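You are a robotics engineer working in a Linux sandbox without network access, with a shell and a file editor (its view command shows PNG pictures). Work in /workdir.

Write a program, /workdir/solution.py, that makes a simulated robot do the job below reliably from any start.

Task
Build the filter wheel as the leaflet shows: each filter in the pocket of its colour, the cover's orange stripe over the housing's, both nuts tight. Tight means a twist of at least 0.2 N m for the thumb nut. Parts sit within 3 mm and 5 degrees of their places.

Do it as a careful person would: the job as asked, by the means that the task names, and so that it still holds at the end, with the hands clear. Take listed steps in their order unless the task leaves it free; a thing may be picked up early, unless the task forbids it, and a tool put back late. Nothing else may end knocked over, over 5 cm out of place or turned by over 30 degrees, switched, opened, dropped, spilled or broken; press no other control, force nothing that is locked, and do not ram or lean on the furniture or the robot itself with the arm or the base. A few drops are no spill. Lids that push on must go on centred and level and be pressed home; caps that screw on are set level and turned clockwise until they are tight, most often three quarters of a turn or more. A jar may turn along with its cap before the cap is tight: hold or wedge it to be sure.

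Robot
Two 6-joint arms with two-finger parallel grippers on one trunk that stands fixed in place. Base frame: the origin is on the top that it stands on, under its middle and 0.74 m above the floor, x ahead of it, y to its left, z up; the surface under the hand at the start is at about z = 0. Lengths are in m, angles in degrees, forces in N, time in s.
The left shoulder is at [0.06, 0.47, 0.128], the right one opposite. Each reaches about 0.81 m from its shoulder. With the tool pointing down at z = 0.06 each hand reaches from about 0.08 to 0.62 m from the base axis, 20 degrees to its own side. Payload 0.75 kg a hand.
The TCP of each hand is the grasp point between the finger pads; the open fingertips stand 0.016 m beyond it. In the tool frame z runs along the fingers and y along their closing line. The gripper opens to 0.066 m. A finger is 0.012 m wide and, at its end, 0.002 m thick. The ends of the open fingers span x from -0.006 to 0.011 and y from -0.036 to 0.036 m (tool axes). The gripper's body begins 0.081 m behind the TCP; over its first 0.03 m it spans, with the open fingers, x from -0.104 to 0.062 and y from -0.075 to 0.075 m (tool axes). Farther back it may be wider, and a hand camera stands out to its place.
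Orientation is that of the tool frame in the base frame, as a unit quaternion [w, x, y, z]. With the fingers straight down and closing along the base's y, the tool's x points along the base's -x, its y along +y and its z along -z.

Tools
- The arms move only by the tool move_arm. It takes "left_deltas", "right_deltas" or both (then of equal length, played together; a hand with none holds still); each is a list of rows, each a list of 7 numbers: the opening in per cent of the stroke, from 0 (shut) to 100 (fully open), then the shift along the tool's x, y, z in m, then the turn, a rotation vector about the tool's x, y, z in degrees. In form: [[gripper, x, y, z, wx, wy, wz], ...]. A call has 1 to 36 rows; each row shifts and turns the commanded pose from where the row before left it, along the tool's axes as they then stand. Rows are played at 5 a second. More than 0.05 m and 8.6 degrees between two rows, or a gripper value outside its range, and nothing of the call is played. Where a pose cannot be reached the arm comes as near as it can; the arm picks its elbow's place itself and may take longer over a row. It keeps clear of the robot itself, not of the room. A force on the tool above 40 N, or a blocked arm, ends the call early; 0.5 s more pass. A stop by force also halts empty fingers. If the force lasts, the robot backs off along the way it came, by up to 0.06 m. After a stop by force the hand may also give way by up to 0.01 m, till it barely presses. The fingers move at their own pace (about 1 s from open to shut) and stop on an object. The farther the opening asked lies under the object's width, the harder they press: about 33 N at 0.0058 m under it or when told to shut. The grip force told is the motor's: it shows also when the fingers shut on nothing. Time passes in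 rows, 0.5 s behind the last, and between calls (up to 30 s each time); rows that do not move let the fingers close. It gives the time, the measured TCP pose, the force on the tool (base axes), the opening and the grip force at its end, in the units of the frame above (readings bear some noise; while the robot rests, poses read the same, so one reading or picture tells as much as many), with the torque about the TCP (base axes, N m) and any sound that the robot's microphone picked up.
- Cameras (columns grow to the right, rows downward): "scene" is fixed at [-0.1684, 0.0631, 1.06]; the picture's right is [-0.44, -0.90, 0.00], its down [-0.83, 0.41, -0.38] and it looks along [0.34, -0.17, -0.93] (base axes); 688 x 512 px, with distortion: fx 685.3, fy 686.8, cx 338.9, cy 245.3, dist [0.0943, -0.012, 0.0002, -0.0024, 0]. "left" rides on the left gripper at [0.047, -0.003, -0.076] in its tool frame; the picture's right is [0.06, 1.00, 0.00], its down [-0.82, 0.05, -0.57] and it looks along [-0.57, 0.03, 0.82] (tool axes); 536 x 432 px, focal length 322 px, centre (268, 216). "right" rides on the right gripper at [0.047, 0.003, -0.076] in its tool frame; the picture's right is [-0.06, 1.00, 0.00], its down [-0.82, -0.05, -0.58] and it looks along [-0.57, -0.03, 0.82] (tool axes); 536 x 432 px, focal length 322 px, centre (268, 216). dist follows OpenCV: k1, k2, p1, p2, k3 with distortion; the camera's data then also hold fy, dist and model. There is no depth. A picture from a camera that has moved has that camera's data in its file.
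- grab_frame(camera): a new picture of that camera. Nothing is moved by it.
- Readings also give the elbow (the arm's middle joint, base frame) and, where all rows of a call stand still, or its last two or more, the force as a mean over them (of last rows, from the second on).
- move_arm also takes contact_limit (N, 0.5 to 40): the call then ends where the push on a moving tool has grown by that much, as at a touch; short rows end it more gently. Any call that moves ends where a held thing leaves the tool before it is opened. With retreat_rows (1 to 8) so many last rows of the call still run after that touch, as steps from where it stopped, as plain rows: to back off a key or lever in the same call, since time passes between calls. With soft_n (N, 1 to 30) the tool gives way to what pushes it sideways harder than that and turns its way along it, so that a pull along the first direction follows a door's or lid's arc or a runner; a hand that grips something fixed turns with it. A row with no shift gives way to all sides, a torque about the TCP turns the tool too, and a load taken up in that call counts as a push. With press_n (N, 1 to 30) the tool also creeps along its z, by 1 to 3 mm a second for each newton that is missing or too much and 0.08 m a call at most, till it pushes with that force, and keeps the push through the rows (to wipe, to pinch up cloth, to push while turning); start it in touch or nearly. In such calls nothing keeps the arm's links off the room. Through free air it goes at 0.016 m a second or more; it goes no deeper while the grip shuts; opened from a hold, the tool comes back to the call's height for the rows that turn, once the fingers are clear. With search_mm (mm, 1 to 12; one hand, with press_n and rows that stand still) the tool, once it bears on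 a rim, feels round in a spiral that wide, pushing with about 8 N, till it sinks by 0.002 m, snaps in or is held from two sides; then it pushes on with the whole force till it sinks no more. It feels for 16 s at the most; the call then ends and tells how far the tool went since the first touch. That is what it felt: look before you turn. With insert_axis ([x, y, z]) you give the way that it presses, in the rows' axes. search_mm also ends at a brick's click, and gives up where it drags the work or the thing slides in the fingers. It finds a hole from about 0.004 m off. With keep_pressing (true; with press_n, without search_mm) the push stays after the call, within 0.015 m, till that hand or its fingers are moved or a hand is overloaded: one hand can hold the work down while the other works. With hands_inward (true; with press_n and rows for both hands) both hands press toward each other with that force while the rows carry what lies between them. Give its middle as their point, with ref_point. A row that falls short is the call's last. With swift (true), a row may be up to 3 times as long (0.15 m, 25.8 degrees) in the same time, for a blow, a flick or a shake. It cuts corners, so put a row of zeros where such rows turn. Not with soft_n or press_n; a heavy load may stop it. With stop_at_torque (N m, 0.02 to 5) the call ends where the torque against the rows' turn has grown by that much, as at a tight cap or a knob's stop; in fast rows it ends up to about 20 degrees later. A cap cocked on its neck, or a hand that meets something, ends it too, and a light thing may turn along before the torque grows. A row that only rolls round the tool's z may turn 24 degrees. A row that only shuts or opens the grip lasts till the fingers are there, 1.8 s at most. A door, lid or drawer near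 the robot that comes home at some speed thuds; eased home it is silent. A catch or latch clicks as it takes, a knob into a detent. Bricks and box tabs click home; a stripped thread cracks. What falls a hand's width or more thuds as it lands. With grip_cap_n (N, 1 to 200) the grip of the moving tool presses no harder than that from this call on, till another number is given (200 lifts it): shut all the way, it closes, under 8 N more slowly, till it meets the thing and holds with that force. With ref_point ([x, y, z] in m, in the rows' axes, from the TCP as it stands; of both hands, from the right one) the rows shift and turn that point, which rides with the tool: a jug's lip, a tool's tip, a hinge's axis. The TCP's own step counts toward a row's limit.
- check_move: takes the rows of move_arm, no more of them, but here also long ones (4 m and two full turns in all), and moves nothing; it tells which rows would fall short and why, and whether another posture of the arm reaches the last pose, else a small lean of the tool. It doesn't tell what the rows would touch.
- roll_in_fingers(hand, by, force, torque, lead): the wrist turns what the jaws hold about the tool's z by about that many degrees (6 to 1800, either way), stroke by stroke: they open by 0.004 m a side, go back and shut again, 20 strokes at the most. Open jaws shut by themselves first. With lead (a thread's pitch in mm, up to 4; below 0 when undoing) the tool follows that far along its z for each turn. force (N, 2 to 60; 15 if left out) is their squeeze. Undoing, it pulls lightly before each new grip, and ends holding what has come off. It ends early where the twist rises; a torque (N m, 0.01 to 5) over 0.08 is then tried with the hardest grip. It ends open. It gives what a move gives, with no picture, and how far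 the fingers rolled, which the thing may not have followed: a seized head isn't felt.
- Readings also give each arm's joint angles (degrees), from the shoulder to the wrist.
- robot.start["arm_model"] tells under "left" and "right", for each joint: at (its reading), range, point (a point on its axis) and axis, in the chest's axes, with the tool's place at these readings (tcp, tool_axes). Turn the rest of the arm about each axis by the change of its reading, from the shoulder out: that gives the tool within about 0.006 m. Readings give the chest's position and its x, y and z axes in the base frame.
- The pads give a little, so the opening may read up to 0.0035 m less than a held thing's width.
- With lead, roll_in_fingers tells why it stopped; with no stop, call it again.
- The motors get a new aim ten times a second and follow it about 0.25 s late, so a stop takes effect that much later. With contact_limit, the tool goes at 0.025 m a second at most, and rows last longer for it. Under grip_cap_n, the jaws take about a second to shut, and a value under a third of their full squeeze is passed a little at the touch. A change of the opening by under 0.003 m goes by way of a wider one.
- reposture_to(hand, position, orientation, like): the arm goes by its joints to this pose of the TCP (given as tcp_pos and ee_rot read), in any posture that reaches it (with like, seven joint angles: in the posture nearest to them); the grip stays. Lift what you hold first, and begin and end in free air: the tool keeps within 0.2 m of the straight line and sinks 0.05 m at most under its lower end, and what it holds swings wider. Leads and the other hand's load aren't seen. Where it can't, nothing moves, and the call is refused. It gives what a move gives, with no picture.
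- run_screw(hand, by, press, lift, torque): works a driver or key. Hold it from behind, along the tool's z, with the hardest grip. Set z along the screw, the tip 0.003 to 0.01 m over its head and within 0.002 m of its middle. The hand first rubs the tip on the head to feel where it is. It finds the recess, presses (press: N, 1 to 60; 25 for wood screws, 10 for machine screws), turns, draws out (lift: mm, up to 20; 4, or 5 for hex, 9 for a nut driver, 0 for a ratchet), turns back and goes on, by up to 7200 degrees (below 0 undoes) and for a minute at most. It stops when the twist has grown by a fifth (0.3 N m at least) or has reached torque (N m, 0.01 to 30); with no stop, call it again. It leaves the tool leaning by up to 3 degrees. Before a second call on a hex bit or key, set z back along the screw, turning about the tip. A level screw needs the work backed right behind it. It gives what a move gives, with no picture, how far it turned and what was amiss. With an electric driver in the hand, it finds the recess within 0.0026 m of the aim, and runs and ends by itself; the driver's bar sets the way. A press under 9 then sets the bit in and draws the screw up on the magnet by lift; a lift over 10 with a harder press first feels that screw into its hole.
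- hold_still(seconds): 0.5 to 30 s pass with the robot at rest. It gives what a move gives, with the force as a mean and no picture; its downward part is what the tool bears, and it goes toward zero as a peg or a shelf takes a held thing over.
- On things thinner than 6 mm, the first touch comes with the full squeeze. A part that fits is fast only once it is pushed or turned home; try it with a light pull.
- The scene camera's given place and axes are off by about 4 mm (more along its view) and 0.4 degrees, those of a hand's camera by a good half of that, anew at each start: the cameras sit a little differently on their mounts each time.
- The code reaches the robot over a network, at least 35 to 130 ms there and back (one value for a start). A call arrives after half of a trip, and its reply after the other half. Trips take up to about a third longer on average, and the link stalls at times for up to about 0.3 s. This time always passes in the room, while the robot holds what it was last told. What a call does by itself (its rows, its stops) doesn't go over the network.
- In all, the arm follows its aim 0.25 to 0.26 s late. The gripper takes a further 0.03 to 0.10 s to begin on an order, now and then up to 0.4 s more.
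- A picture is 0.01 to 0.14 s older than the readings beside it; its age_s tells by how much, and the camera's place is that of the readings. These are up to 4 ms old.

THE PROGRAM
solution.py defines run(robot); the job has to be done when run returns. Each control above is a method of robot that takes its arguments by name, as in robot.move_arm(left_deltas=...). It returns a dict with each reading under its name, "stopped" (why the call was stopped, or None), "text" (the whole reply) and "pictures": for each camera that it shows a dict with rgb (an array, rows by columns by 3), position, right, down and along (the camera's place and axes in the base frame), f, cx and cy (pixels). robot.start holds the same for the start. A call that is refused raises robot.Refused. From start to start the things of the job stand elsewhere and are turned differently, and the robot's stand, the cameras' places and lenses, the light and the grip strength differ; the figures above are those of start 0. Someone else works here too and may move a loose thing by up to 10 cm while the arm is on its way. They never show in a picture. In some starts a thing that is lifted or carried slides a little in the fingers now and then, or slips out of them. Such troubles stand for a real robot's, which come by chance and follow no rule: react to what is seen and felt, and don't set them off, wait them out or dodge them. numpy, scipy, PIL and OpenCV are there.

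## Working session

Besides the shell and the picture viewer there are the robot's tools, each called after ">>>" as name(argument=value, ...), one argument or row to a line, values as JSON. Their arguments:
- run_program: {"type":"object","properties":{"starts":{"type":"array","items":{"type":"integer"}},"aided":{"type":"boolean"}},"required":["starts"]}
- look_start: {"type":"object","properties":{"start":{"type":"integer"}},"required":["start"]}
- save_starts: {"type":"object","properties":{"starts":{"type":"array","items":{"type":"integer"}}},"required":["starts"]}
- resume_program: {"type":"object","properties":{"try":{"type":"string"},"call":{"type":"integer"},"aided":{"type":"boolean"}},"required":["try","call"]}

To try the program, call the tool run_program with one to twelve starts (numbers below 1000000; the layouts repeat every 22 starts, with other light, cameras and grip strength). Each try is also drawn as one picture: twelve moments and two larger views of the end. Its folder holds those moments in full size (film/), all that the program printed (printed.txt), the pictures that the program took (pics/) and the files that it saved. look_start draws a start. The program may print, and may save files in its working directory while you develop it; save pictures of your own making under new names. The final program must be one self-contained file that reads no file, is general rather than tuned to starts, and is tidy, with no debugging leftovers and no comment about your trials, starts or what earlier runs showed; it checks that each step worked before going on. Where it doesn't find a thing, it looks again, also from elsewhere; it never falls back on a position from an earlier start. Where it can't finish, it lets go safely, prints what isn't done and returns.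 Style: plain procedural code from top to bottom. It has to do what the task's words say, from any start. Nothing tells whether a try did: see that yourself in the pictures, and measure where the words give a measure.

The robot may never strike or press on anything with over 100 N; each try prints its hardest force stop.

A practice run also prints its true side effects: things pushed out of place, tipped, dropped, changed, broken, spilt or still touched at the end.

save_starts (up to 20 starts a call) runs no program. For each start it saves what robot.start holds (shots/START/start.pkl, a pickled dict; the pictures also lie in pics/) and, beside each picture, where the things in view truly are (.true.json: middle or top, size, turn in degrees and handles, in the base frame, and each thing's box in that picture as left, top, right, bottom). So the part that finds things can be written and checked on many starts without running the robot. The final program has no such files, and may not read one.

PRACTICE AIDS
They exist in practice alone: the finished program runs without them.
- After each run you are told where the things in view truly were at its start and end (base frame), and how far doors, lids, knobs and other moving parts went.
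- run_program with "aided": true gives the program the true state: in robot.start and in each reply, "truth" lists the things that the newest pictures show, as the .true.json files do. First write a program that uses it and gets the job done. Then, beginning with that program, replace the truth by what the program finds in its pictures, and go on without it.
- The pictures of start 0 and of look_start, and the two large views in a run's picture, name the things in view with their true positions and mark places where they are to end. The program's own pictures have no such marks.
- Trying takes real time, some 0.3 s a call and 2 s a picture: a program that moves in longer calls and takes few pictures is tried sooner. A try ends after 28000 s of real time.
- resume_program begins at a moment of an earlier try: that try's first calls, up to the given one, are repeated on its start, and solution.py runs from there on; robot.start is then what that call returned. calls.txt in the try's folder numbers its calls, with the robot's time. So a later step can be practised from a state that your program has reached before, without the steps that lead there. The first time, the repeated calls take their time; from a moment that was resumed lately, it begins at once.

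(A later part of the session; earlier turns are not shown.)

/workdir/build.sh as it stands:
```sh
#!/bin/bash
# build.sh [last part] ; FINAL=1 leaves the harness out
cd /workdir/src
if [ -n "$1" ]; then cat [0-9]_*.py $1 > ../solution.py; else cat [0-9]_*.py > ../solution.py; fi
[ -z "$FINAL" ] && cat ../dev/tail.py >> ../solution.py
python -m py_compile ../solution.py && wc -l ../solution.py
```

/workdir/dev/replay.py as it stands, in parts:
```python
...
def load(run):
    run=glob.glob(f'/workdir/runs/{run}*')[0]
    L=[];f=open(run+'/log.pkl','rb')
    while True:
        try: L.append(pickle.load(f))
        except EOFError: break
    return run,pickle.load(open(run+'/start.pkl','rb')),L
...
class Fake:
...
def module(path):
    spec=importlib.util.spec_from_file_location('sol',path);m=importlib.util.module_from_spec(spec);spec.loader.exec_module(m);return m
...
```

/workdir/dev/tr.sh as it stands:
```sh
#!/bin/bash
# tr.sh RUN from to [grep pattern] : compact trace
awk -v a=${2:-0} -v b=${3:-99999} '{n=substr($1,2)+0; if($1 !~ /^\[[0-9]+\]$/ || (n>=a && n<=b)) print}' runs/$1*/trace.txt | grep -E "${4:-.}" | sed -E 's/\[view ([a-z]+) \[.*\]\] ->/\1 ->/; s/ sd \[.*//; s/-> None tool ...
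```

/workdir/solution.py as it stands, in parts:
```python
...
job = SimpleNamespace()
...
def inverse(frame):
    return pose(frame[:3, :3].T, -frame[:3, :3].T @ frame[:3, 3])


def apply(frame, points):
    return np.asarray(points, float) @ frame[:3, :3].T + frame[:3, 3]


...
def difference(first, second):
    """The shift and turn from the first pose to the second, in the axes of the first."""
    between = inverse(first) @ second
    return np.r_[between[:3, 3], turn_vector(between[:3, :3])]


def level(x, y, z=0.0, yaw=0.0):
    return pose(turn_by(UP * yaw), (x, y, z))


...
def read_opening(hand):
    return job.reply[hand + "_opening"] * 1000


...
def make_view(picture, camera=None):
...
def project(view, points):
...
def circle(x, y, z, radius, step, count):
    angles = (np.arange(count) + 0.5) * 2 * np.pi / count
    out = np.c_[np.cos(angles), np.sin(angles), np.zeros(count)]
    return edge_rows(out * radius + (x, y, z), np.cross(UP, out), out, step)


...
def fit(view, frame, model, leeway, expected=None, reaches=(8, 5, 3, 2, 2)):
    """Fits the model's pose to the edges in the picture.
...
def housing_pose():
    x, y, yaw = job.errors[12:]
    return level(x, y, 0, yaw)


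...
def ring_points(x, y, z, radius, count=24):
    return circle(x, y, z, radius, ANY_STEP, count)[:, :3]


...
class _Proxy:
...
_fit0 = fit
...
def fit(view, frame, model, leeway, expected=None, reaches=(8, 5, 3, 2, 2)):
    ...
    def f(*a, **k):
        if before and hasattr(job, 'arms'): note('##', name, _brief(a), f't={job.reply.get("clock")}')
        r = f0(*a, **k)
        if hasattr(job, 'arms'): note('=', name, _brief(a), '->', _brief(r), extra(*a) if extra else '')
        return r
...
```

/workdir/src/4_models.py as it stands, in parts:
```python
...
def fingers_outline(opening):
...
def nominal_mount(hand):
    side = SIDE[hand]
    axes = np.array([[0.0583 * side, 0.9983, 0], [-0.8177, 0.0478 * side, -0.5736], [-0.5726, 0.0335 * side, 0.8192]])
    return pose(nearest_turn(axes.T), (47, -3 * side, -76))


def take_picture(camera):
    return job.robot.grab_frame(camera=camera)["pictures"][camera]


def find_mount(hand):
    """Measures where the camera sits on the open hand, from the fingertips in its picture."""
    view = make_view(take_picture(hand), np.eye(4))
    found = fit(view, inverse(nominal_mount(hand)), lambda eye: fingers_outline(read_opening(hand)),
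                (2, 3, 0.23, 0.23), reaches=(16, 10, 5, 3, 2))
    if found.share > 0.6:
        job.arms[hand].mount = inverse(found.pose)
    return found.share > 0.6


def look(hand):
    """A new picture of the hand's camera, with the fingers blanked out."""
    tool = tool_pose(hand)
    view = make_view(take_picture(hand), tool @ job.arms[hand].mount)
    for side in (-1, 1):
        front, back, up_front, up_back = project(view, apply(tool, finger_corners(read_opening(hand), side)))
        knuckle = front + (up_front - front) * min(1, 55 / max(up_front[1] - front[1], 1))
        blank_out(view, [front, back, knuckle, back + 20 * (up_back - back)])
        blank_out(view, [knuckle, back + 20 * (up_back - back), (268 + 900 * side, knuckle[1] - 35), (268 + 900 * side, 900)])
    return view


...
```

View /workdir/view/a.png

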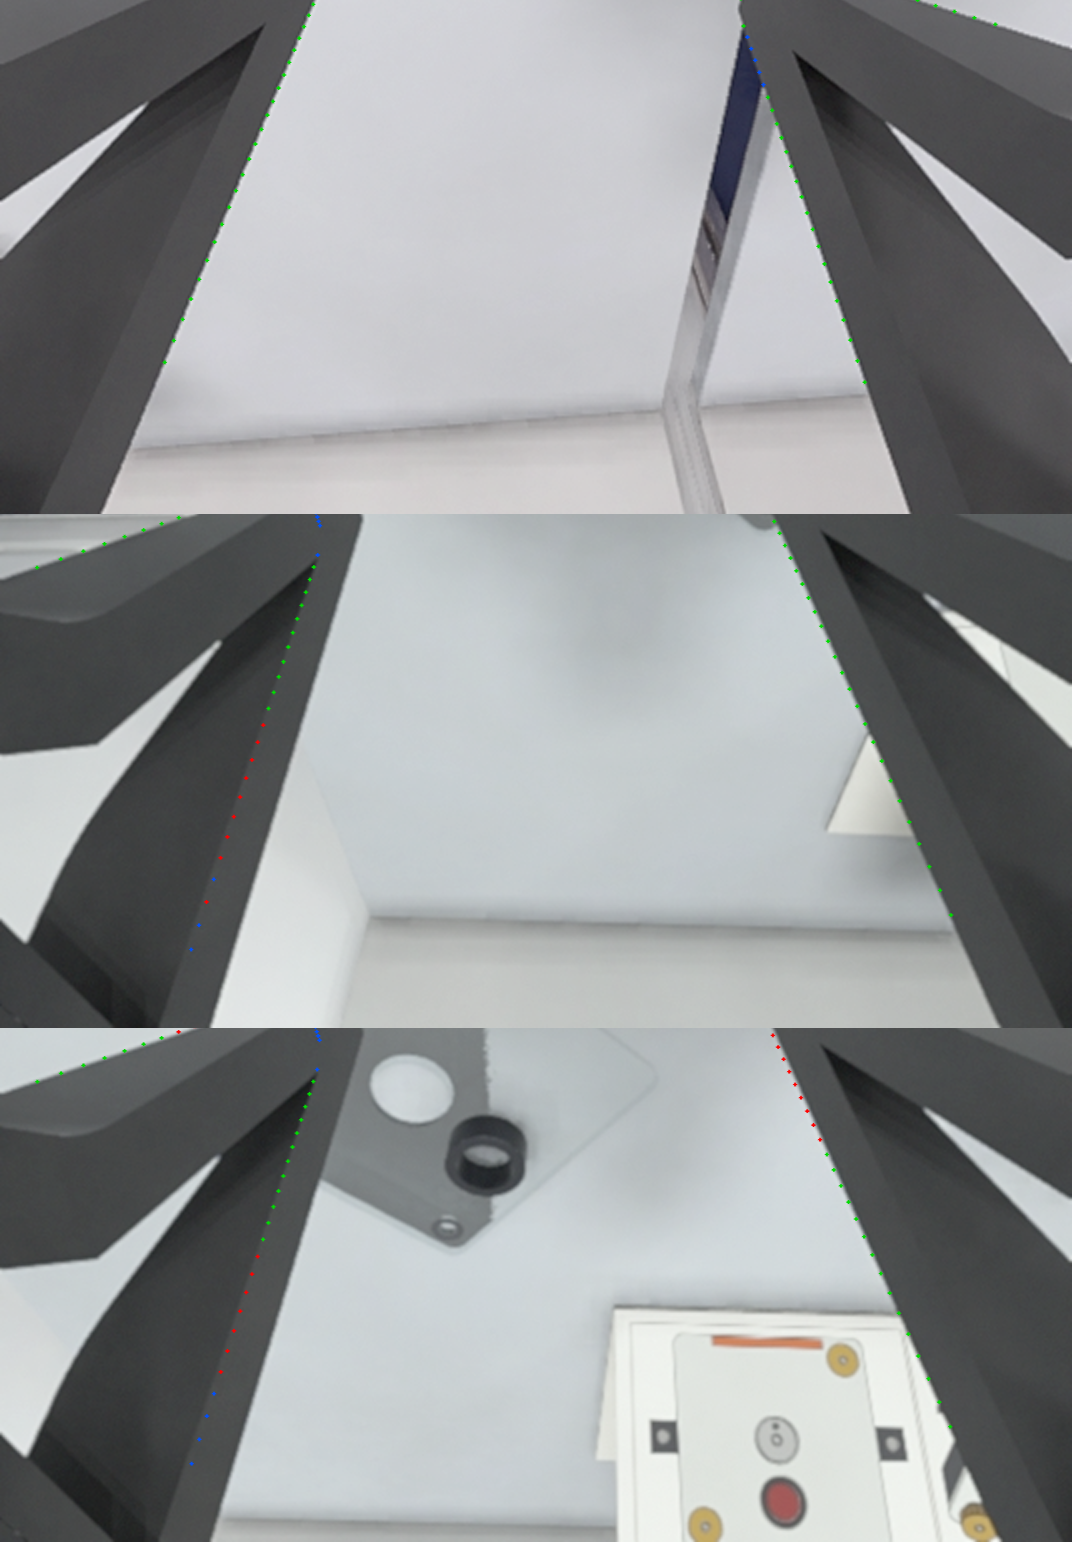

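```bash
cd /workdir; python - <<'E'
p='src/4_models.py'; s=open(p).read()
old=s[s.index('def find_mount(hand):'):s.index('def look(hand):')]
new='''def find_mount(hand):
    """Measures where the camera sits on the open hand, from the fingertips in its picture."""
    view, nominal = make_view(take_picture(hand), np.eye(4)), inverse(nominal_mount(hand))
    fits = [fit(view, nominal @ level(x, y), lambda eye: fingers_outline(read_opening(hand)), (2, 3, 0.23, 0.23),
                nominal, (16, 10, 5, 3, 2)) for x in (-3, 0, 3) for y in (-4, -2, 0, 2, 4)]
    found = max(fits, key=lambda each: each.share)
    if found.share > 0.6:
        job.arms[hand].mount = inverse(found.pose)
    return found.share > 0.85


'''
s=s.replace(old,new); open(p,'w').write(s)
E
./build.sh; cat > dev/mounts.py <<'E'
import sys,pickle,glob,time
sys.path.insert(0,'/workdir/dev'); from replay import *
from types import SimpleNamespace as NS
m=module('/workdir/solution.py')
seen=set();res=[]
for p in sorted(glob.glob('/workdir/shots/*/start.pkl'))+sorted(glob.glob('/workdir/runs/027*/start.pkl')):
    st=pickle.load(open(p,'rb')); m.job.reply=st
    for h in m.HANDS:
        view,nom=m.make_view(st['pictures'][h],np.eye(4)),m.inverse(m.nominal_mount(h))
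        fits=[m._fit0(view,nom@m.level(x,y),lambda e:m.fingers_outline(m.read_opening(h)),(2,3,.23,.23),nom,(16,10,5,3,2)) for x in (-3,0,3) for y in (-4,-2,0,2,4)]
        b=max(fits,key=lambda f:f.share); d=m.difference(nom,b.pose)
        res.append((b.share,fits[7].share,sum(f.share>b.share-.03 for f in fits),p.split('/')[-2],h,d[:3]))
res.sort(key=lambda r:r[1])
for r in res[:14]: print(*r)
print(len(res),min(r[0] for r in res),np.std([r[5] for r in res],0),np.mean([r[5] for r in res],0))
E
python dev/mounts.py
```

```text
1500 ../solution.py
0.97 0.58 6 027_start2210 right [-0.87  4.33  3.23]
1.0 0.77 6 21 left [-4.02  2.92  3.35]
0.97 0.79 7 16 right [-1.58 -3.79  1.37]
1.0 0.8 6 027_start2205 right [-4.26 -2.44  6.27]
0.86 0.86 11 1208 left [-0.25  1.04  0.75]
0.87 0.87 11 1211 left [-0.07 -1.39  2.1 ]
0.89 0.89 9 19 left [ 1.5  -0.54  0.34]
0.9 0.9 9 1215 right [-0.68  1.9   5.1 ]
0.93 0.93 8 14 left [-1.67  2.25  2.7 ]
0.94 0.94 9 18 right [ 0.02  2.3  -3.76]
0.95 0.95 11 027_start2202 right [ 1.2   0.12 -1.09]
0.95 0.95 11 027_start2209 left [-0.63 -0.05  3.38]
0.96 0.96 12 1211 right [ 0.97  0.42 -2.31]
0.96 0.96 12 1212 right [ 0.18 -0.58  0.18]
108 0.86 [1.83 1.43 2.45] [-0.28  0.08  0.63]
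```

```bash
cd /workdir; W=200 dev/tr.sh 027_start2205 0 30 'learn|fit find_mount' | cut -c1-120;  W=260 dev/tr.sh 027_start2205 0 30 'learn' | tail -1; W=200 dev/tr.sh 027_start2205 0 9999 'install|set_down|pick_up' | cut -c1-110 | head -24; W=215 dev/tr.sh 027_start2205 1002 1021 'settle|shift_up|disc_in|>|check_load' | grep -v fit_part | cut -c1-215
```

```text
[2] fit find_mount n=93 share=0.93 at [ 1.63 -7.39 89.33] yaw=-87.2 tilt=35.0 moved [1.99 1.26 1.41] [ 0.11 -0.04 0.13]
[4] fit find_mount n=79 share=0.79 at [ 0.75 -2.25 87.23] yaw=-91.8 tilt=34.9 moved [-1.15 0.94 -3.26] [ 0.12 -0.11 1.17
[9] learn_offsets [right fit<278.5 -20.3 -10.3 y3.4 t3.0> n=219 s=0.82] -> None <267.6 -34.7 0.0 y0.2 t0.0> [ 0. 0. 0. 0
[11] learn_offsets [right fit<266.3 -27.0 -0.5 y0.1 t0.4> n=253 s=0.80] -> None <272.1 -30.0 0.0 y1.0 t0.0> [ 0. 0. 0. 0
[13] learn_offsets [right fit<274.3 -29.2 -1.2 y1.1 t0.5> n=220 s=0.83] -> None <273.7 -29.9 0.0 y0.9 t0.0> [ 0. 0. 0. 0
[15] learn_offsets [right fit<270.3 -32.7 -0.4 y1.1 t0.8> n=232 s=0.83] -> None <273.7 -33.9 0.0 y1.2 t0.0> [ 0. 0. 0. 0
[18] learn_offsets [left fit<274.6 -18.6 0.3 y0.3 t2.5> n=215 s=0.87] -> None <275.2 -34.1 0.0 y1.0 t0.0> [ 0.72 0.08 -0
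[20] learn_offsets [left fit<278.2 -35.4 0.6 y0.9 t0.3> n=202 s=0.72] -> None <277.2 -33.7 0.0 y0.6 t0.0> [ 0.77 -0.06 0
[22] learn_offsets [left fit<277.0 -31.9 -0.3 y0.5 t0.4> n=247 s=0.87] -> None <278.7 -33.9 0.0 y0.4 t0.0> [ 0.71 0.22 -
[24] learn_offsets [left fit<277.8 -34.8 -0.2 y0.2 t0.3> n=233 s=0.95] -> None <278.9 -33.7 0.0 y0.3 t0.0> [ 0.63 0.25 -
[24] learn_offsets [left fit<277.8 -34.8 -0.2 y0.2 t0.3> n=233 s=0.95] -> None <278.9 -33.7 0.0 y0.3 t0.0> [ 0.63 0.25 -0.43 -0.62 -2.13 0.61 -1.87 -0.93 -0.53 1.23 3.04 0.67]
[24] ## install [disc <278.9 -33.7 12.0 y0.3 t0.0>] t=68.9
[36] pick_up [disc grip(left cost=0.5 yaw=30 lean=0 from=<381.5 117.0 0.0 y-176.0 t0.0> seat=<278.9 -33.7 12.0
[47] set_down [left <278.9 -33.7 12.0 y0.3 t0.0>] -> True 
[50] install [disc <278.9 -33.7 12.0 y0.3 t0.0>] -> None 
[50] ## install [red <321.4 -33.4 14.7 y0.3 t0.3>] t=116.1
[63] pick_up [red grip(right cost=0.1 yaw=80 lean=0 from=<117.7 -160.0 0.0 y-0.0 t0.0> seat=<321.4 -33.4 14.7 
[78] set_down [right <321.4 -33.4 14.7 y0.3 t0.3>] -> True 
[81] install [red <321.4 -33.4 14.7 y0.3 t0.3>] -> None 
[81] ## install [yellow <292.0 -78.3 14.3 y-75.0 t0.9>] t=168.2
[92] pick_up [yellow grip(right cost=0.7 yaw=70 lean=0 from=<115.2 -276.9 0.0 y-0.0 t0.0> seat=<292.0 -78.3 14
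[139] set_down [right <292.0 -78.3 14.3 y-75.0 t0.9>] -> False 
[149] set_down [right <113.2 -267.9 0.0 y70.0 t0.0>] -> True 
[161] pick_up [yellow grip(right cost=0.9 yaw=160 lean=0 from=<113.2 -267.9 0.0 y70.0 t0.0> seat=<292.0 -78.3 
[210] set_down [right <292.0 -78.3 14.3 y-75.0 t0.9>] -> False 
[221] set_down [right <107.5 -263.6 0.0 y160.0 t0.0>] -> True 
[236] pick_up [yellow grip(right cost=1.0 yaw=340 lean=0 from=<107.5 -263.6 0.0 y160.0 t0.0> seat=<292.0 -78.3
[282] set_down [right <292.0 -78.3 14.3 y-75.0 t0.9>] -> False 
[292] set_down [right <110.0 -271.6 0.0 y-20.0 t0.0>] -> True 
[305] pick_up [yellow grip(right cost=2.3 yaw=230 lean=0 from=<110.0 -271.6 0.0 y-20.0 t0.0> seat=<292.0 -78.3
[343] set_down [right <292.0 -78.3 14.3 y-75.0 t0.9>] -> False 
[353] set_down [right <103.8 -266.6 0.0 y-130.0 t0.0>] -> True 
[367] pick_up [yellow grip(right cost=9.3 yaw=290 lean=0 from=<103.8 -266.6 0.0 y-130.0 t0.0> seat=<292.0 -78.
[408] set_down [right <292.0 -78.3 14.3 y-75.0 t0.9>] -> False 
[415] set_down [right <106.1 -268.8 0.0 y-70.0 t0.0>] -> True 
[1002] shift_up [right 50 10] -> True tool<103.8 -349.3 64.7 y70.1 t9.0> op=26.3 F=[-0.3, 1.1, -6.2] Tz=0.04 held=[ 2.11 -0.14 25.88] part<101.8 -355.2 39.5 y70.3 t0.4>
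[1002] pick_up [blue grip(right cost=82.6 yaw=70 lean=8 from=<104.7 -349.2 0.0 y70.0 t0.0> seat=<244.0 -8.8 14.2 y145.3 t0.2>)] -> True 
[1006] settle right True calls 3 goal [238.97 -5.52 59.47] miss [ 0.38 -0.11 -1.13] [ 0.1 -0.02 0.04]
[1007] check_load [right] -> view tool<239.2 -5.5 60.6 y145.0 t8.8> op=26.3 F=[0.0, 2.6, 4.0] Tz=0.02 held=[ 1.42 -3.27 25.75] part<245.5 -5.8 35.4 y145.3 t0.1>
[1007] fit disc_in n=35 share=0.21 at [278.34 -31.75 11.13] yaw=-0.7 tilt=0.2 moved [-0.21 1. -0.55] [-0.01 0.02 -1.97]
[1008] settle right True calls 1 goal [237.79 -8.51 59.45] miss [-0.19 -0.02 1.4 ] [-0.21 -0.16 -0.04]
[1009] shift_up [right -22.07 3] -> True tool<237.5 -7.6 42.9 y144.8 t8.6> op=26.3 F=[0.7, 5.4, 12.9] Tz=-0.11 held=[ 1.42 -3.27 25.75] part<243.7 -7.8 17.6 y145.0 t0.3>
[1010] check_load [right] -> view tool<237.5 -7.6 42.9 y144.8 t8.6> op=26.3 F=[0.7, 5.4, 12.9] Tz=-0.11 held=[ 1.46 -3.25 25.53] part<243.7 -7.8 17.9 y145.0 t0.4>
[1011] shift_up [right 28.00 10] -> True tool<234.6 -13.9 47.8 y145.0 t9.4> op=26.3 F=[-0.7, -0.8, -6.3] Tz=0.06 held=[ 1.46 -3.25 25.53] part<240.5 -15.1 22.7 y145.3 t2.1>
[1012] settle right True calls 1 goal [237.74 -8.46 59.21] miss [0.57 0.57 0.01] [0.19 0.18 0.12]
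[1013] check_load [right] -> view tool<237.9 -9.2 59.3 y144.9 t9.0> op=26.3 F=[0.3, 2.1, 4.4] Tz=0.02 held=[ 1.33 -3.27 25.76] part<244.2 -9.5 34.1 y145.2 t0.2>
[1013] fit disc_in n=19 share=0.12 at [278.27 -32.75 12.33] yaw=0.4 tilt=0.3 moved [-0.3 -0. 0.65] [ 0.05 -0.03 -0.86]
[1018] settle right True calls 5 goal [237.76 -8.51 59.45] miss [-0.05 0.33 0.05] [-0.21 -0.3 0.13]
[1019] shift_up [right -23.40 3] -> True tool<237.3 -6.6 43.1 y144.4 t8.7> op=26.3 F=[0.0, 0.8, 11.4] Tz=-0.1 held=[ 1.33 -3.27 25.76] part<243.6 -6.8 17.9 y144.7 t0.5>
[1020] check_load [right] -> view tool<237.3 -6.6 43.1 y144.4 t8.7> op=26.3 F=[0.0, 0.8, 11.4] Tz=-0.1 held=[ 1.39 -3.25 25.55] part<243.6 -6.8 18.1 y144.7 t0.5>
[1021] shift_up [right 28.00 10] -> True tool<235.1 -11.4 49.5 y144.7 t9.4> op=26.3 F=[-1.0, -4.5, -4.9] Tz=0.08 held=[ 1.39 -3.25 25.55] part<241.0 -12.6 24.5 y144.9 t1.8>
```

```bash
cd /workdir; grep -h "fit disc_in" runs/02[367]*/trace.txt | sed -E 's/.*n=([0-9]+) share=([0-9.]+).*/\2/' | cut -c1-3 | sort | uniq -c | tr '\n' ' '; echo; W=215 dev/tr.sh 027_start2209 380 9999 'settle|shift_up|>|check_load|install|pick_up|set_down|survey|confirm|set_open' | grep -v within | awk '/## install/{c++} c>0' | cut -c1-200 | head -50
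```

```text
     26 0.0     115 0.1      10 0.2       4 0.3       1 0.5      60 0.8     410 0.9       6 1.0 
[480] ## install [nut <218.5 26.4 43.4 y-45.2 t0.0>] t=868.3
[480] free_spot [nut <334.7 -60.4 25.9 y-8.0 t0.4>] -> <110.0 0.0 0.0 y-8.0 t0.0> 
[482] choose_grip [[450 items]] -> grip(right cost=81.2 yaw=90 lean=8 from=<334.7 -60.4 25.9 y-8.0 t0.4> seat=<218.5 26.4 43.4 y-45.2 t0.0>) 
[484] fit_part [view nut [<334.7 -60.4 25.9 y-8.0 t0.4>] 10] -> None 
[484] pick_up [nut grip(right cost=81.2 yaw=90 lean=8 from=<334.7 -60.4 25.9 y-8.0 t0.4> seat=<218.5 26.4 43.4 y-45.2 t0.0>)] -> False 
[487] survey [view] -> None []
[489] survey [view] -> None []
[491] survey [view] -> None []
[493] survey [view] -> None []
[495] survey [view] -> None []
[498] survey [view] -> None []
[500] survey [view] -> None []
[503] survey [view] -> None []
[505] survey [view] -> None []
[507] survey [view] -> None []
[509] survey [view] -> None []
[512] survey [view] -> None []
[514] survey [view] -> None []
[517] survey [view] -> None []
[519] survey [view] -> None []
[521] survey [view] -> None []
[523] survey [view] -> None []
[526] survey [view] -> None []
[528] survey [view] -> None []
[532] survey [view] -> None []
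[534] survey [view] -> None []
[536] survey [view] -> None []
[538] survey [view] -> None []
[541] survey [view] -> None []
[543] survey [view] -> None []
```

```bash
cd /workdir; W=215 dev/tr.sh 027_start2209 0 482 'settle|shift_up|>|check_load|install|pick_up|set_down|survey|confirm|set_open|choose|tighten|roll|regrip|fit_part' | grep -v within | awk '/## install \[nut/{c++} c>0' | grep -vE '^\S+ (roll|regrip|within)' > /tmp/o; grep -nE 'install|pick_up|set_down|confirm|tighten|choose' /tmp/o | cut -c1-190
```

```text
1:[251] ## install [nut <338.1 -94.0 43.4 y134.8 t0.0>] t=442.5
4:[255] choose_grip [[462 items]] -> grip(left cost=20.3 yaw=320 lean=0 from=<281.4 285.7 0.0 y-0.0 t0.0> seat=<110.0 0.0 0.0 y-0.0 t0.0>) 
12:[266] pick_up [nut grip(left cost=20.3 yaw=320 lean=0 from=<281.4 285.7 0.0 y-0.0 t0.0> seat=<110.0 0.0 0.0 y-0.0 t0.0>)] -> True 
20:[277] set_down [left <110.0 0.0 0.0 y-0.0 t0.0>] -> True 
23:[282] choose_grip [[264 items]] -> grip(right cost=0.2 yaw=80 lean=0 from=<110.0 0.0 0.0 y-0.0 t0.0> seat=<338.1 -94.0 43.4 y134.8 t0.0>) 
31:[292] pick_up [nut grip(right cost=0.2 yaw=80 lean=0 from=<110.0 0.0 0.0 y-0.0 t0.0> seat=<338.1 -94.0 43.4 y134.8 t0.0>)] -> True 
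55:[326] set_down [right <338.1 -94.0 43.4 y134.8 t0.0>] -> True 
61:[333] confirm [right nut <338.1 -94.0 43.4 y134.8 t0.0>] -> None 
62:[335] choose_grip [[201 items]] -> grip(right cost=70.7 yaw=90 lean=0 from=<338.1 -94.0 43.4 y134.8 t0.0> seat=<338.1 -94.0 43.4 y134.8 t0.0>) 
64:[337] pick_up [nut grip(right cost=70.7 yaw=90 lean=0 from=<338.1 -94.0 43.4 y134.8 t0.0> seat=<338.1 -94.0 43.4 y134.8 t0.0>)] -> False 
65:[340] choose_grip [[239 items]] -> grip(left cost=48.0 yaw=330 lean=21 from=<338.4 319.7 0.0 y-0.0 t0.0> seat=<338.1 -94.0 43.4 y89.8 t0.0>) 
73:[350] pick_up [nut grip(left cost=48.0 yaw=330 lean=21 from=<338.4 319.7 0.0 y-0.0 t0.0> seat=<338.1 -94.0 43.4 y89.8 t0.0>)] -> True 
81:[362] set_down [left <338.1 -94.0 43.4 y89.8 t0.0>] -> True 
85:[365] confirm [left nut <338.1 -94.0 43.4 y89.8 t0.0>] -> <338.2 -94.2 46.1 y86.5 t0.0> 
86:[365] install [nut <338.1 -94.0 43.4 y134.8 t0.0>] -> None 
87:[365] ## tighten [<338.1 -94.0 43.4 y134.8 t0.0>] t=638.4
135:[480] tighten [<338.1 -94.0 43.4 y134.8 t0.0>] -> True 
136:[480] ## install [nut <218.5 26.4 43.4 y-45.2 t0.0>] t=868.3
138:[482] choose_grip [[450 items]] -> grip(right cost=81.2 yaw=90 lean=8 from=<334.7 -60.4 25.9 y-8.0 t0.4> seat=<218.5 26.4 43.4 y-45.2 t0.0>) 
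```

View /workdir/runs/027_start2209/film.png

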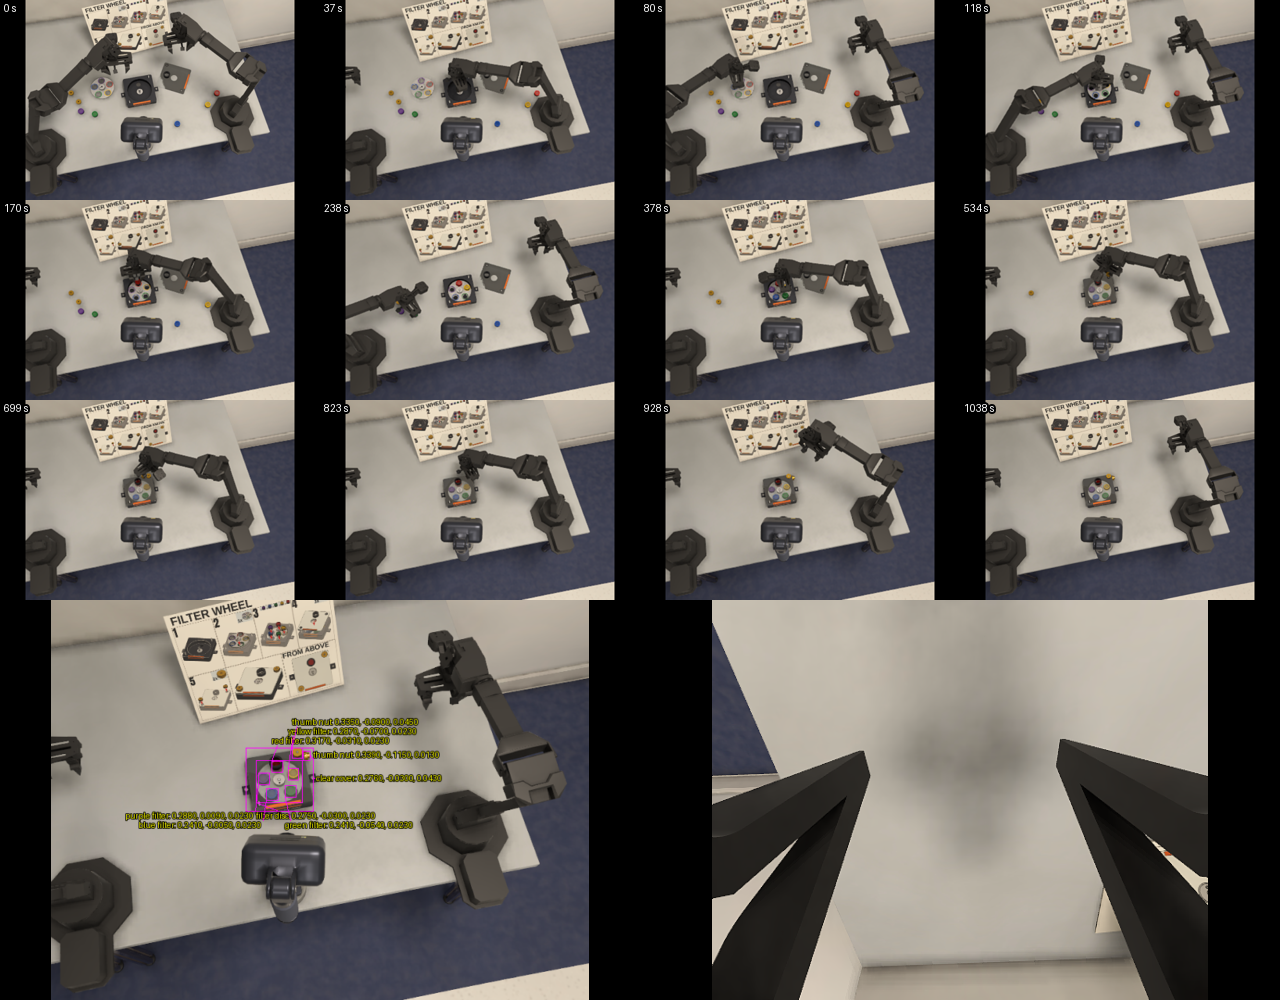

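```bash
cd /workdir; W=215 dev/tr.sh 027_start2209 284 334 'settle|shift_up|>|check_load|set_open|fit_part|sits_well' | grep -v within | cut -c1-200 | sed -E 's/move_arm stopped in row ([0-9]+).*/STOP \1/'; W=260 dev/tr.sh 027_start2209 0 30 'learn|fit find_m' | sed -n '1,2p;$p'
```

```text
[284] fit_part [view nut [<110.0 0.0 0.0 y-0.0 t0.0> <111.5 1.9 0.0 y-0.0 t0.0>] 10] -> fit<111.3 1.3 -0.4 y-0.0 t0.2> n=87 s=0.77 
[286] settle right True calls 2 goal [111.33 1.28 46.45] miss [ 1.07 0.38 -0.06] [-0.09 0.01 -0. ]
[287] fit_part [view nut [<111.3 1.3 -0.4 y80.0 t0.2>] 3] -> fit<111.3 1.5 -0.7 y80.0 t0.2> n=101 s=0.89 
[289] settle right True calls 2 goal [111.25 1.49 46.13] miss [ 0.61 -0.44 0.8 ] [ 0.08 -0.01 0.05]
[290] shift_up [right -24.20] -> True tool<110.3 0.5 21.0 y80.0 t0.1> op=39.9 F=[1.1, 1.5, 4.2] Tz=0.08
[291] set_opening [right 0] tool<109.8 0.4 20.9 y79.9 t0.1> op=24.5 F=[0.2, -3.5, 5.4] Tz=0.01
[292] shift_up [right 50 10] -> True tool<109.4 -4.0 53.1 y79.9 t2.3> op=24.5 F=[0.8, 1.0, -6.7] Tz=-0.02 held=[-1.38 -1.24 21.59] part<110.8 -3.7 31.5 y79.9 t2.0>
[292] pick_up [nut grip(right cost=0.2 yaw=80 lean=0 from=<110.0 0.0 0.0 y-0.0 t0.0> seat=<338.1 -94.0 43.4 y134.8 t0.0>)] -> True 
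[295] settle right True calls 2 goal [338.06 -95.82 82. ] miss [-0.04 -0.93 -0.69] [-0.02 -0.23 0.1 ]
[296] fit_part [view nut [<338.6 -93.3 61.1 y134.7 t0.2>] 3] -> fit<337.8 -94.1 61.5 y134.7 t0.1> n=68 s=0.86 
[296] check_load [right] -> view tool<338.7 -95.1 82.7 y134.6 t0.1> op=24.5 F=[1.0, 0.9, 4.5] Tz=0.04 held=[-1.42 -0.09 21.16] part<337.8 -94.1 61.5 y134.7 t0.1>
[303] settle right True calls 7 goal [339.02 -95.11 81.56] miss [-0.45 -0.36 1.23] [ 0.19 0.14 -0.31]
[304] shift_up [right -19.26 3] -> True tool<337.7 -93.9 67.5 y134.9 t0.3> op=24.8 F=[0.1, -1.2, 5.1] Tz=0.02 held=[-1.42 -0.09 21.16] part<336.9 -92.8 46.4 y134.9 t0.4>
[305] fit_part [view nut [<336.9 -92.8 46.4 y134.9 t0.4>] 3] -> fit<337.4 -94.2 49.2 y134.8 t6.7> n=74 s=0.94 
[305] check_load [right] -> view tool<337.7 -93.9 67.5 y134.9 t0.3> op=24.8 F=[0.1, -1.2, 5.1] Tz=0.02 held=[ 0.04 0.54 18.33] part<337.4 -94.2 49.2 y134.8 t6.7>
[306] shift_up [right 25.00 10] -> True tool<336.0 -96.6 71.4 y134.8 t1.8> op=24.9 F=[2.3, 2.4, -4.9] Tz=0.04 held=[ 0.04 0.54 18.33] part<335.4 -97.5 53.1 y134.7 t8.2>
[307] settle right True calls 1 goal [339.02 -95.71 78.63] miss [1.13 0. 1.3 ] [-0.11 0.02 0.26]
[308] fit_part [view nut [<338.8 -94.7 59.0 y134.6 t0.1>] 3] -> fit<339.1 -94.9 59.6 y134.5 t0.7> n=59 s=0.75 
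[308] check_load [right] -> view tool<339.8 -96.4 77.2 y134.3 t6.7> op=24.9 F=[-0.9, -0.1, 3.2] Tz=0.05 held=[ 0.33 0.47 17.73] part<339.1 -94.9 59.6 y134.5 t0.7>
[314] settle right True calls 6 goal [338.69 -95.26 78.09] miss [-0.69 -0.53 2.09] [-0.24 0.03 -0.2 ]
[315] shift_up [right -18.51 3] -> True tool<337.1 -91.2 66.2 y134.6 t6.7> op=24.4 F=[0.3, -0.3, 12.8] Tz=0.03 held=[ 0.33 0.47 17.73] part<336.6 -89.8 48.6 y134.8 t0.7>
[316] fit_part [view nut [<336.6 -89.8 48.6 y134.8 t0.7>] 3] -> None 
[316] check_load [right] -> view tool<337.1 -91.2 66.2 y134.6 t6.7> op=24.4 F=[0.3, -0.3, 12.8] Tz=0.03 held=[ 0.33 0.47 17.73] part<336.6 -89.8 48.6 y134.8 t0.7>
[317] shift_up [right 25.00 10] -> True tool<333.9 -95.4 72.2 y134.9 t5.5> op=24.2 F=[-1.4, -2.6, -4.6] Tz=-0.03 held=[ 0.33 0.47 17.73] part<332.9 -94.5 54.5 y135.1 t1.8>
[320] settle right True calls 3 goal [338.69 -95.26 78.09] miss [ 0.88 -0.55 1.31] [-0.17 -0.07 0.24]
[321] fit_part [view nut [<339.0 -94.2 59.0 y134.6 t0.2>] 3] -> None 
[321] check_load [right] -> view tool<339.7 -95.4 76.7 y134.4 t6.0> op=24.2 F=[-0.4, -1.7, 2.1] Tz=0.02 held=[ 0.33 0.47 17.73] part<339.0 -94.2 59.0 y134.6 t0.2>
[324] settle right True calls 3 goal [339.65 -95. 78.09] miss [-0.21 -0.24 -0.54] [-0.06 -0.01 -0.08]
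[325] shift_up [right -21.07 3] -> True tool<340.1 -90.5 65.5 y134.6 t7.0> op=23.9 F=[0.5, 2.0, 13.7] Tz=0.03 held=[ 0.33 0.47 17.73] part<339.6 -89.0 47.9 y134.8 t1.1>
[326] fit_part [view nut [<339.6 -89.0 47.9 y134.8 t1.1>] 3] -> None 
[326] check_load [right] -> view tool<340.1 -90.5 65.5 y134.6 t7.0> op=23.9 F=[0.5, 2.0, 13.7] Tz=0.03 held=[ 0.33 0.47 17.73] part<339.6 -89.0 47.9 y134.8 t1.1>
[326] set_down [right <338.1 -94.0 43.4 y134.8 t0.0>] -> True 
[327] set_opening [right 40.20] tool<340.1 -90.2 65.5 y134.6 t7.1> op=39.8 F=[-1.1, -1.4, 0.2] Tz=-0.03 held=[ 0.33 0.47 17.73] part<339.6 -88.6 47.9 y134.8 t1.2>
[328] shift_up [right 60 10] -> True tool<337.5 -96.2 100.1 y134.5 t5.3> op=39.8 F=[1.0, 1.2, -6.2] Tz=0.0
[329] fit sits_well n=6 share=0.05 at [337.56 -94.58 46.79] yaw=134.8 tilt=0.1 moved [-0.04 0.74 3.39] [-0. -0.05 0. ]
[329] sits_well [view nut <338.1 -94.0 43.4 y134.8 t0.0>] -> None 
[331] fit sits_well n=12 share=0.11 at [338.95 -94.5 41.86] yaw=134.8 tilt=0.0 moved [-0.95 -0.3 -1.54] [ 0.01 -0.01 0. ]
[331] sits_well [view nut <338.1 -94.0 43.4 y134.8 t0.0>] -> None 
[333] fit sits_well n=5 share=0.04 at [338.88 -94.32 45.24] yaw=134.8 tilt=0.0 moved [-0.78 -0.37 1.84] [-0.01 -0. 0. ]
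[333] sits_well [view nut <338.1 -94.0 43.4 y134.8 t0.0>] -> None 
[333] confirm [right nut <338.1 -94.0 43.4 y134.8 t0.0>] -> None 
[2] fit find_mount n=94 share=0.94 at [ 0.15 -6.41 92.32] yaw=-87.2 tilt=34.9 moved [-0.61 -0.07 3.3 ] [ 0.12 -0.06 0.14]
[4] fit find_mount n=100 share=1.00 at [ 0.59 -2.11 91.36] yaw=-92.8 tilt=34.9 moved [-3.63 0.64 0.05] [-0.28 -0.16 -0.29]
[24] learn_offsets [left fit<277.7 -35.0 0.8 y-0.3 t0.3> n=231 s=0.91] -> None <278.3 -33.8 0.0 y-0.2 t0.0> [-1.17 -0.16 -0.08 3.55 -0.77 -4.84 -0.69 -0.07 0.32 -0.23 0.57 -0.75]
```

```bash
cd /workdir; cat > dev/nutview.py <<'E'
import sys; sys.path.insert(0,'/workdir/dev'); from replay import *
import os; os.chdir('/tmp')
run=sys.argv[1]; want=[int(a) for a in sys.argv[2:]]
r,start,L=load(run); m=module(r+'/solution.py'); ims=[]
f0=m.look
def look(hand):
    v=f0(hand)
    if m.job.robot.n in want:
        s=4; H=m.housing_pose()
        im=cv2.resize((255*(np.clip(v.image,0,255)[...,::-1]/255)**.65).astype(np.uint8),None,fx=s,fy=s,interpolation=cv2.INTER_CUBIC)
        for x,y in m.STUDS:
            for z,rad in ((53,3.04),(37.6,4.65),(37.6,8.37)):
                for p in m.project(v,m.apply(H,m.ring_points(x,y,z,rad,20))): cv2.circle(im,tuple(int(a) for a in np.round(((p+.5)*s-.5)*8)),11,(0,0,255),-1,cv2.LINE_AA,3)
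        im=im[130*s:290*s,188*s:348*s].copy(); cv2.putText(im,str(m.job.robot.n),(8,30),0,1,(0,0,255),2); ims.append(im)
    return v
m.look=look
try: m.run(Fake(start,L,max(want)))
except Done: pass
while len(ims)%3: ims.append(ims[0]*0)
cv2.imwrite('/workdir/view/a.png',np.vstack([np.hstack(ims[i:i+3]) for i in range(0,len(ims),3)]))
E
python dev/nutview.py 027_start2209 296 305 308 316 321 326
```

```text
replay ends at 326 move_arm
```

View /workdir/view/a.png

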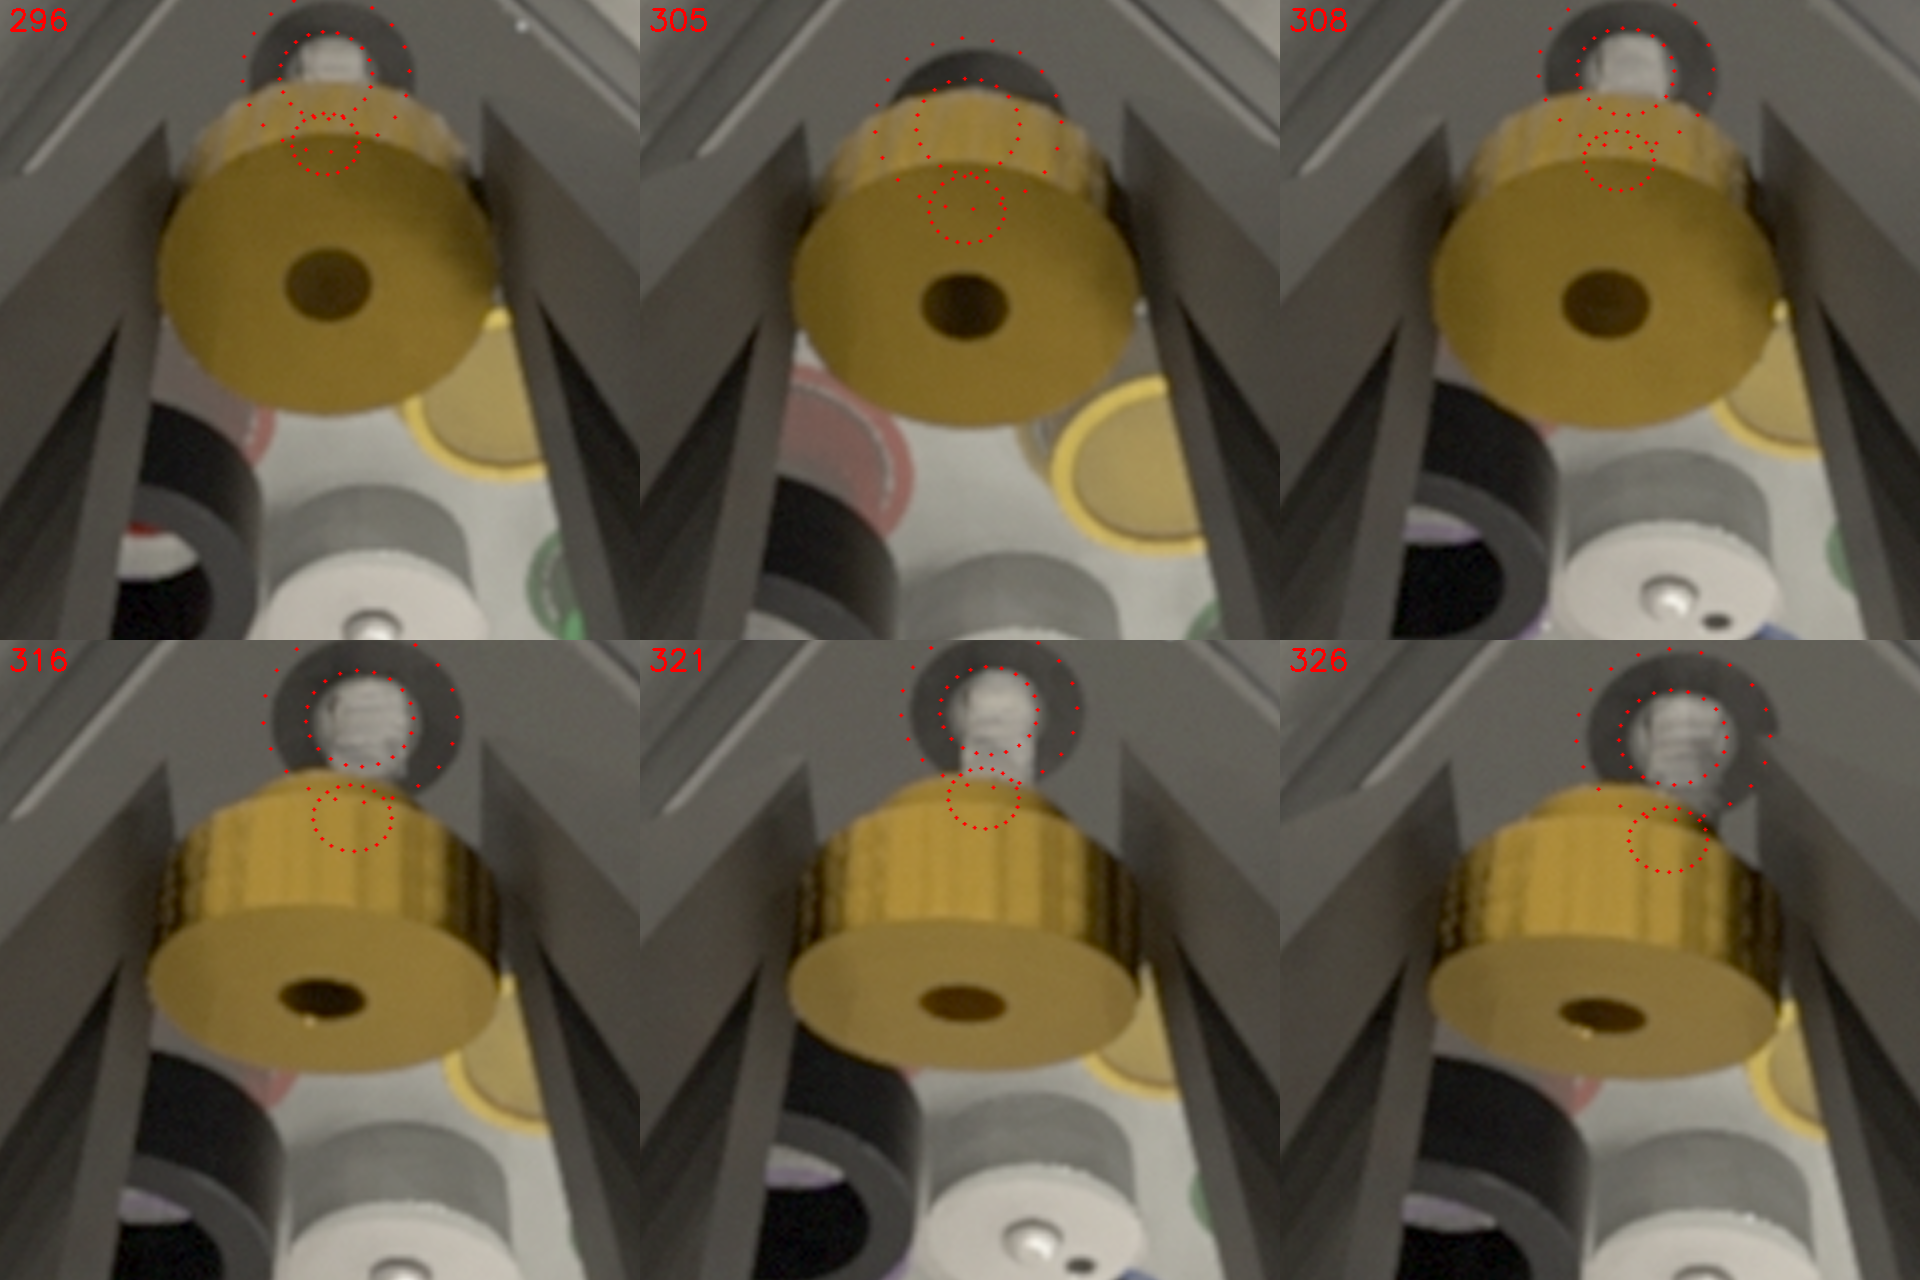

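```bash
cd /workdir; ls -d runs/0{16,18,19,20,21,22,23,26,27}_* | wc -l; grep -H '  > ' runs/0{16,18,19,20,21,22,23,26,27}_*/trace.txt | grep -v "changed by as much\|torque against\|out of reach" | cut -c1-230 | head -20; grep -c "put_back" runs/0{23,26,27}_*/trace.txt | grep -v ':0'
```

```text
53
runs/018_start1102/trace.txt:[184]    > move_arm stopped in row 7 (right hand): the held thing left the tool; the commanded pose is now the measured one | clock: 379.1 / stopped in row 7 (right hand): the held thing left the tool;
runs/018_start1102/trace.txt:[337]    > move_arm stopped in row 24 (right hand): the torque grew by the amount asked; the commanded pose is now the measured one | clock: 695.6 / stopped in row 24 (right hand): the torque grew by t
runs/018_start1102/trace.txt:[435]    > move_arm stopped in row 25 (left hand): the torque grew by the amount asked; the commanded pose is now the measured one | clock: 905.1 / stopped in row 25 (left hand): the torque grew by the
runs/020_start1100/trace.txt:[573]    > move_arm stopped in row 10 (left hand): the force on the tool passed its limit at 44 N (the readings are from after the stop); the commanded pose is now the measured one | clock: 1061.1 / st
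runs/020_start1100/trace.txt:[574]    > move_arm stopped in row 3 (left hand): the force on the tool passed its limit at 48 N (the readings are from after the stop); the commanded pose is now the measured one | clock: 1062.2 / sto
runs/020_start1100/trace.txt:[576]    > move_arm stopped in row 3 (left hand): the force on the tool passed its limit at 47 N (the readings are from after the stop); the commanded pose is now the measured one | clock: 1063.8 / sto
runs/020_start1101/trace.txt:[280]    > move_arm stopped in row 24 (right hand): the torque grew by the amount asked; the commanded pose is now the measured one | clock: 575.5 / stopped in row 24 (right hand): the torque grew by t
runs/020_start1101/trace.txt:[364]    > move_arm stopped in row 23 (left hand): the torque grew by the amount asked; the commanded pose is now the measured one | clock: 760.4 / stopped in row 23 (left hand): the torque grew by the
runs/020_start1103/trace.txt:[333]    > move_arm stopped in row 23 (right hand): the torque grew by the amount asked; the commanded pose is now the measured one | clock: 677.2 / stopped in row 23 (right hand): the torque grew by t
runs/020_start1103/trace.txt:[440]    > move_arm stopped in row 24 (left hand): the torque grew by the amount asked; the commanded pose is now the measured one | clock: 911.8 / stopped in row 24 (left hand): the torque grew by the
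runs/020_start1104/trace.txt:[286]    > move_arm stopped in row 24 (left hand): the torque grew by the amount asked; the commanded pose is now the measured one | clock: 571.4 / stopped in row 24 (left hand): the torque grew by the
runs/020_start1104/trace.txt:[303]    > move_arm stopped in row 3 (left hand): the torque grew by the amount asked; the commanded pose is now the measured one | clock: 594.5 / stopped in row 3 (left hand): the torque grew by the a
runs/020_start1104/trace.txt:[323]    > move_arm stopped in row 3 (left hand): the torque grew by the amount asked; the commanded pose is now the measured one | clock: 621.5 / stopped in row 3 (left hand): the torque grew by the a
runs/020_start1104/trace.txt:[418]    > move_arm stopped in row 25 (left hand): the torque grew by the amount asked; the commanded pose is now the measured one | clock: 835.1 / stopped in row 25 (left hand): the torque grew by the
runs/020_start1105/trace.txt:[304]    > move_arm stopped in row 23 (right hand): the torque grew by the amount asked; the commanded pose is now the measured one | clock: 588.5 / stopped in row 23 (right hand): the torque grew by t
runs/020_start1105/trace.txt:[388]    > move_arm stopped in row 24 (left hand): the torque grew by the amount asked; the commanded pose is now the measured one | clock: 770.9 / stopped in row 24 (left hand): the torque grew by the
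runs/020_start1107/trace.txt:[36]    > move_arm stopped in row 7 (left hand): the held thing left the tool; the commanded pose is now the measured one | clock: 92.6 / stopped in row 7 (left hand): the held thing left the tool; the
runs/020_start1107/trace.txt:[313]    > move_arm stopped in row 24 (right hand): the torque grew by the amount asked; the commanded pose is now the measured one | clock: 637.8 / stopped in row 24 (right hand): the torque grew by t
runs/020_start1107/trace.txt:[401]    > move_arm stopped in row 23 (left hand): the torque grew by the amount asked; the commanded pose is now the measured one | clock: 825.9 / stopped in row 23 (left hand): the torque grew by the
runs/020_start1107/trace.txt:[419]    > move_arm stopped in row 2 (left hand): the torque grew by the amount asked; the commanded pose is now the measured one | clock: 849.7 / stopped in row 2 (left hand): the torque grew by the a
runs/027_start2203/trace.txt:2
runs/027_start2204/trace.txt:2
runs/027_start2205/trace.txt:24
runs/027_start2210/trace.txt:34grep: runs/021_*/trace.txt: No such file or directory
```

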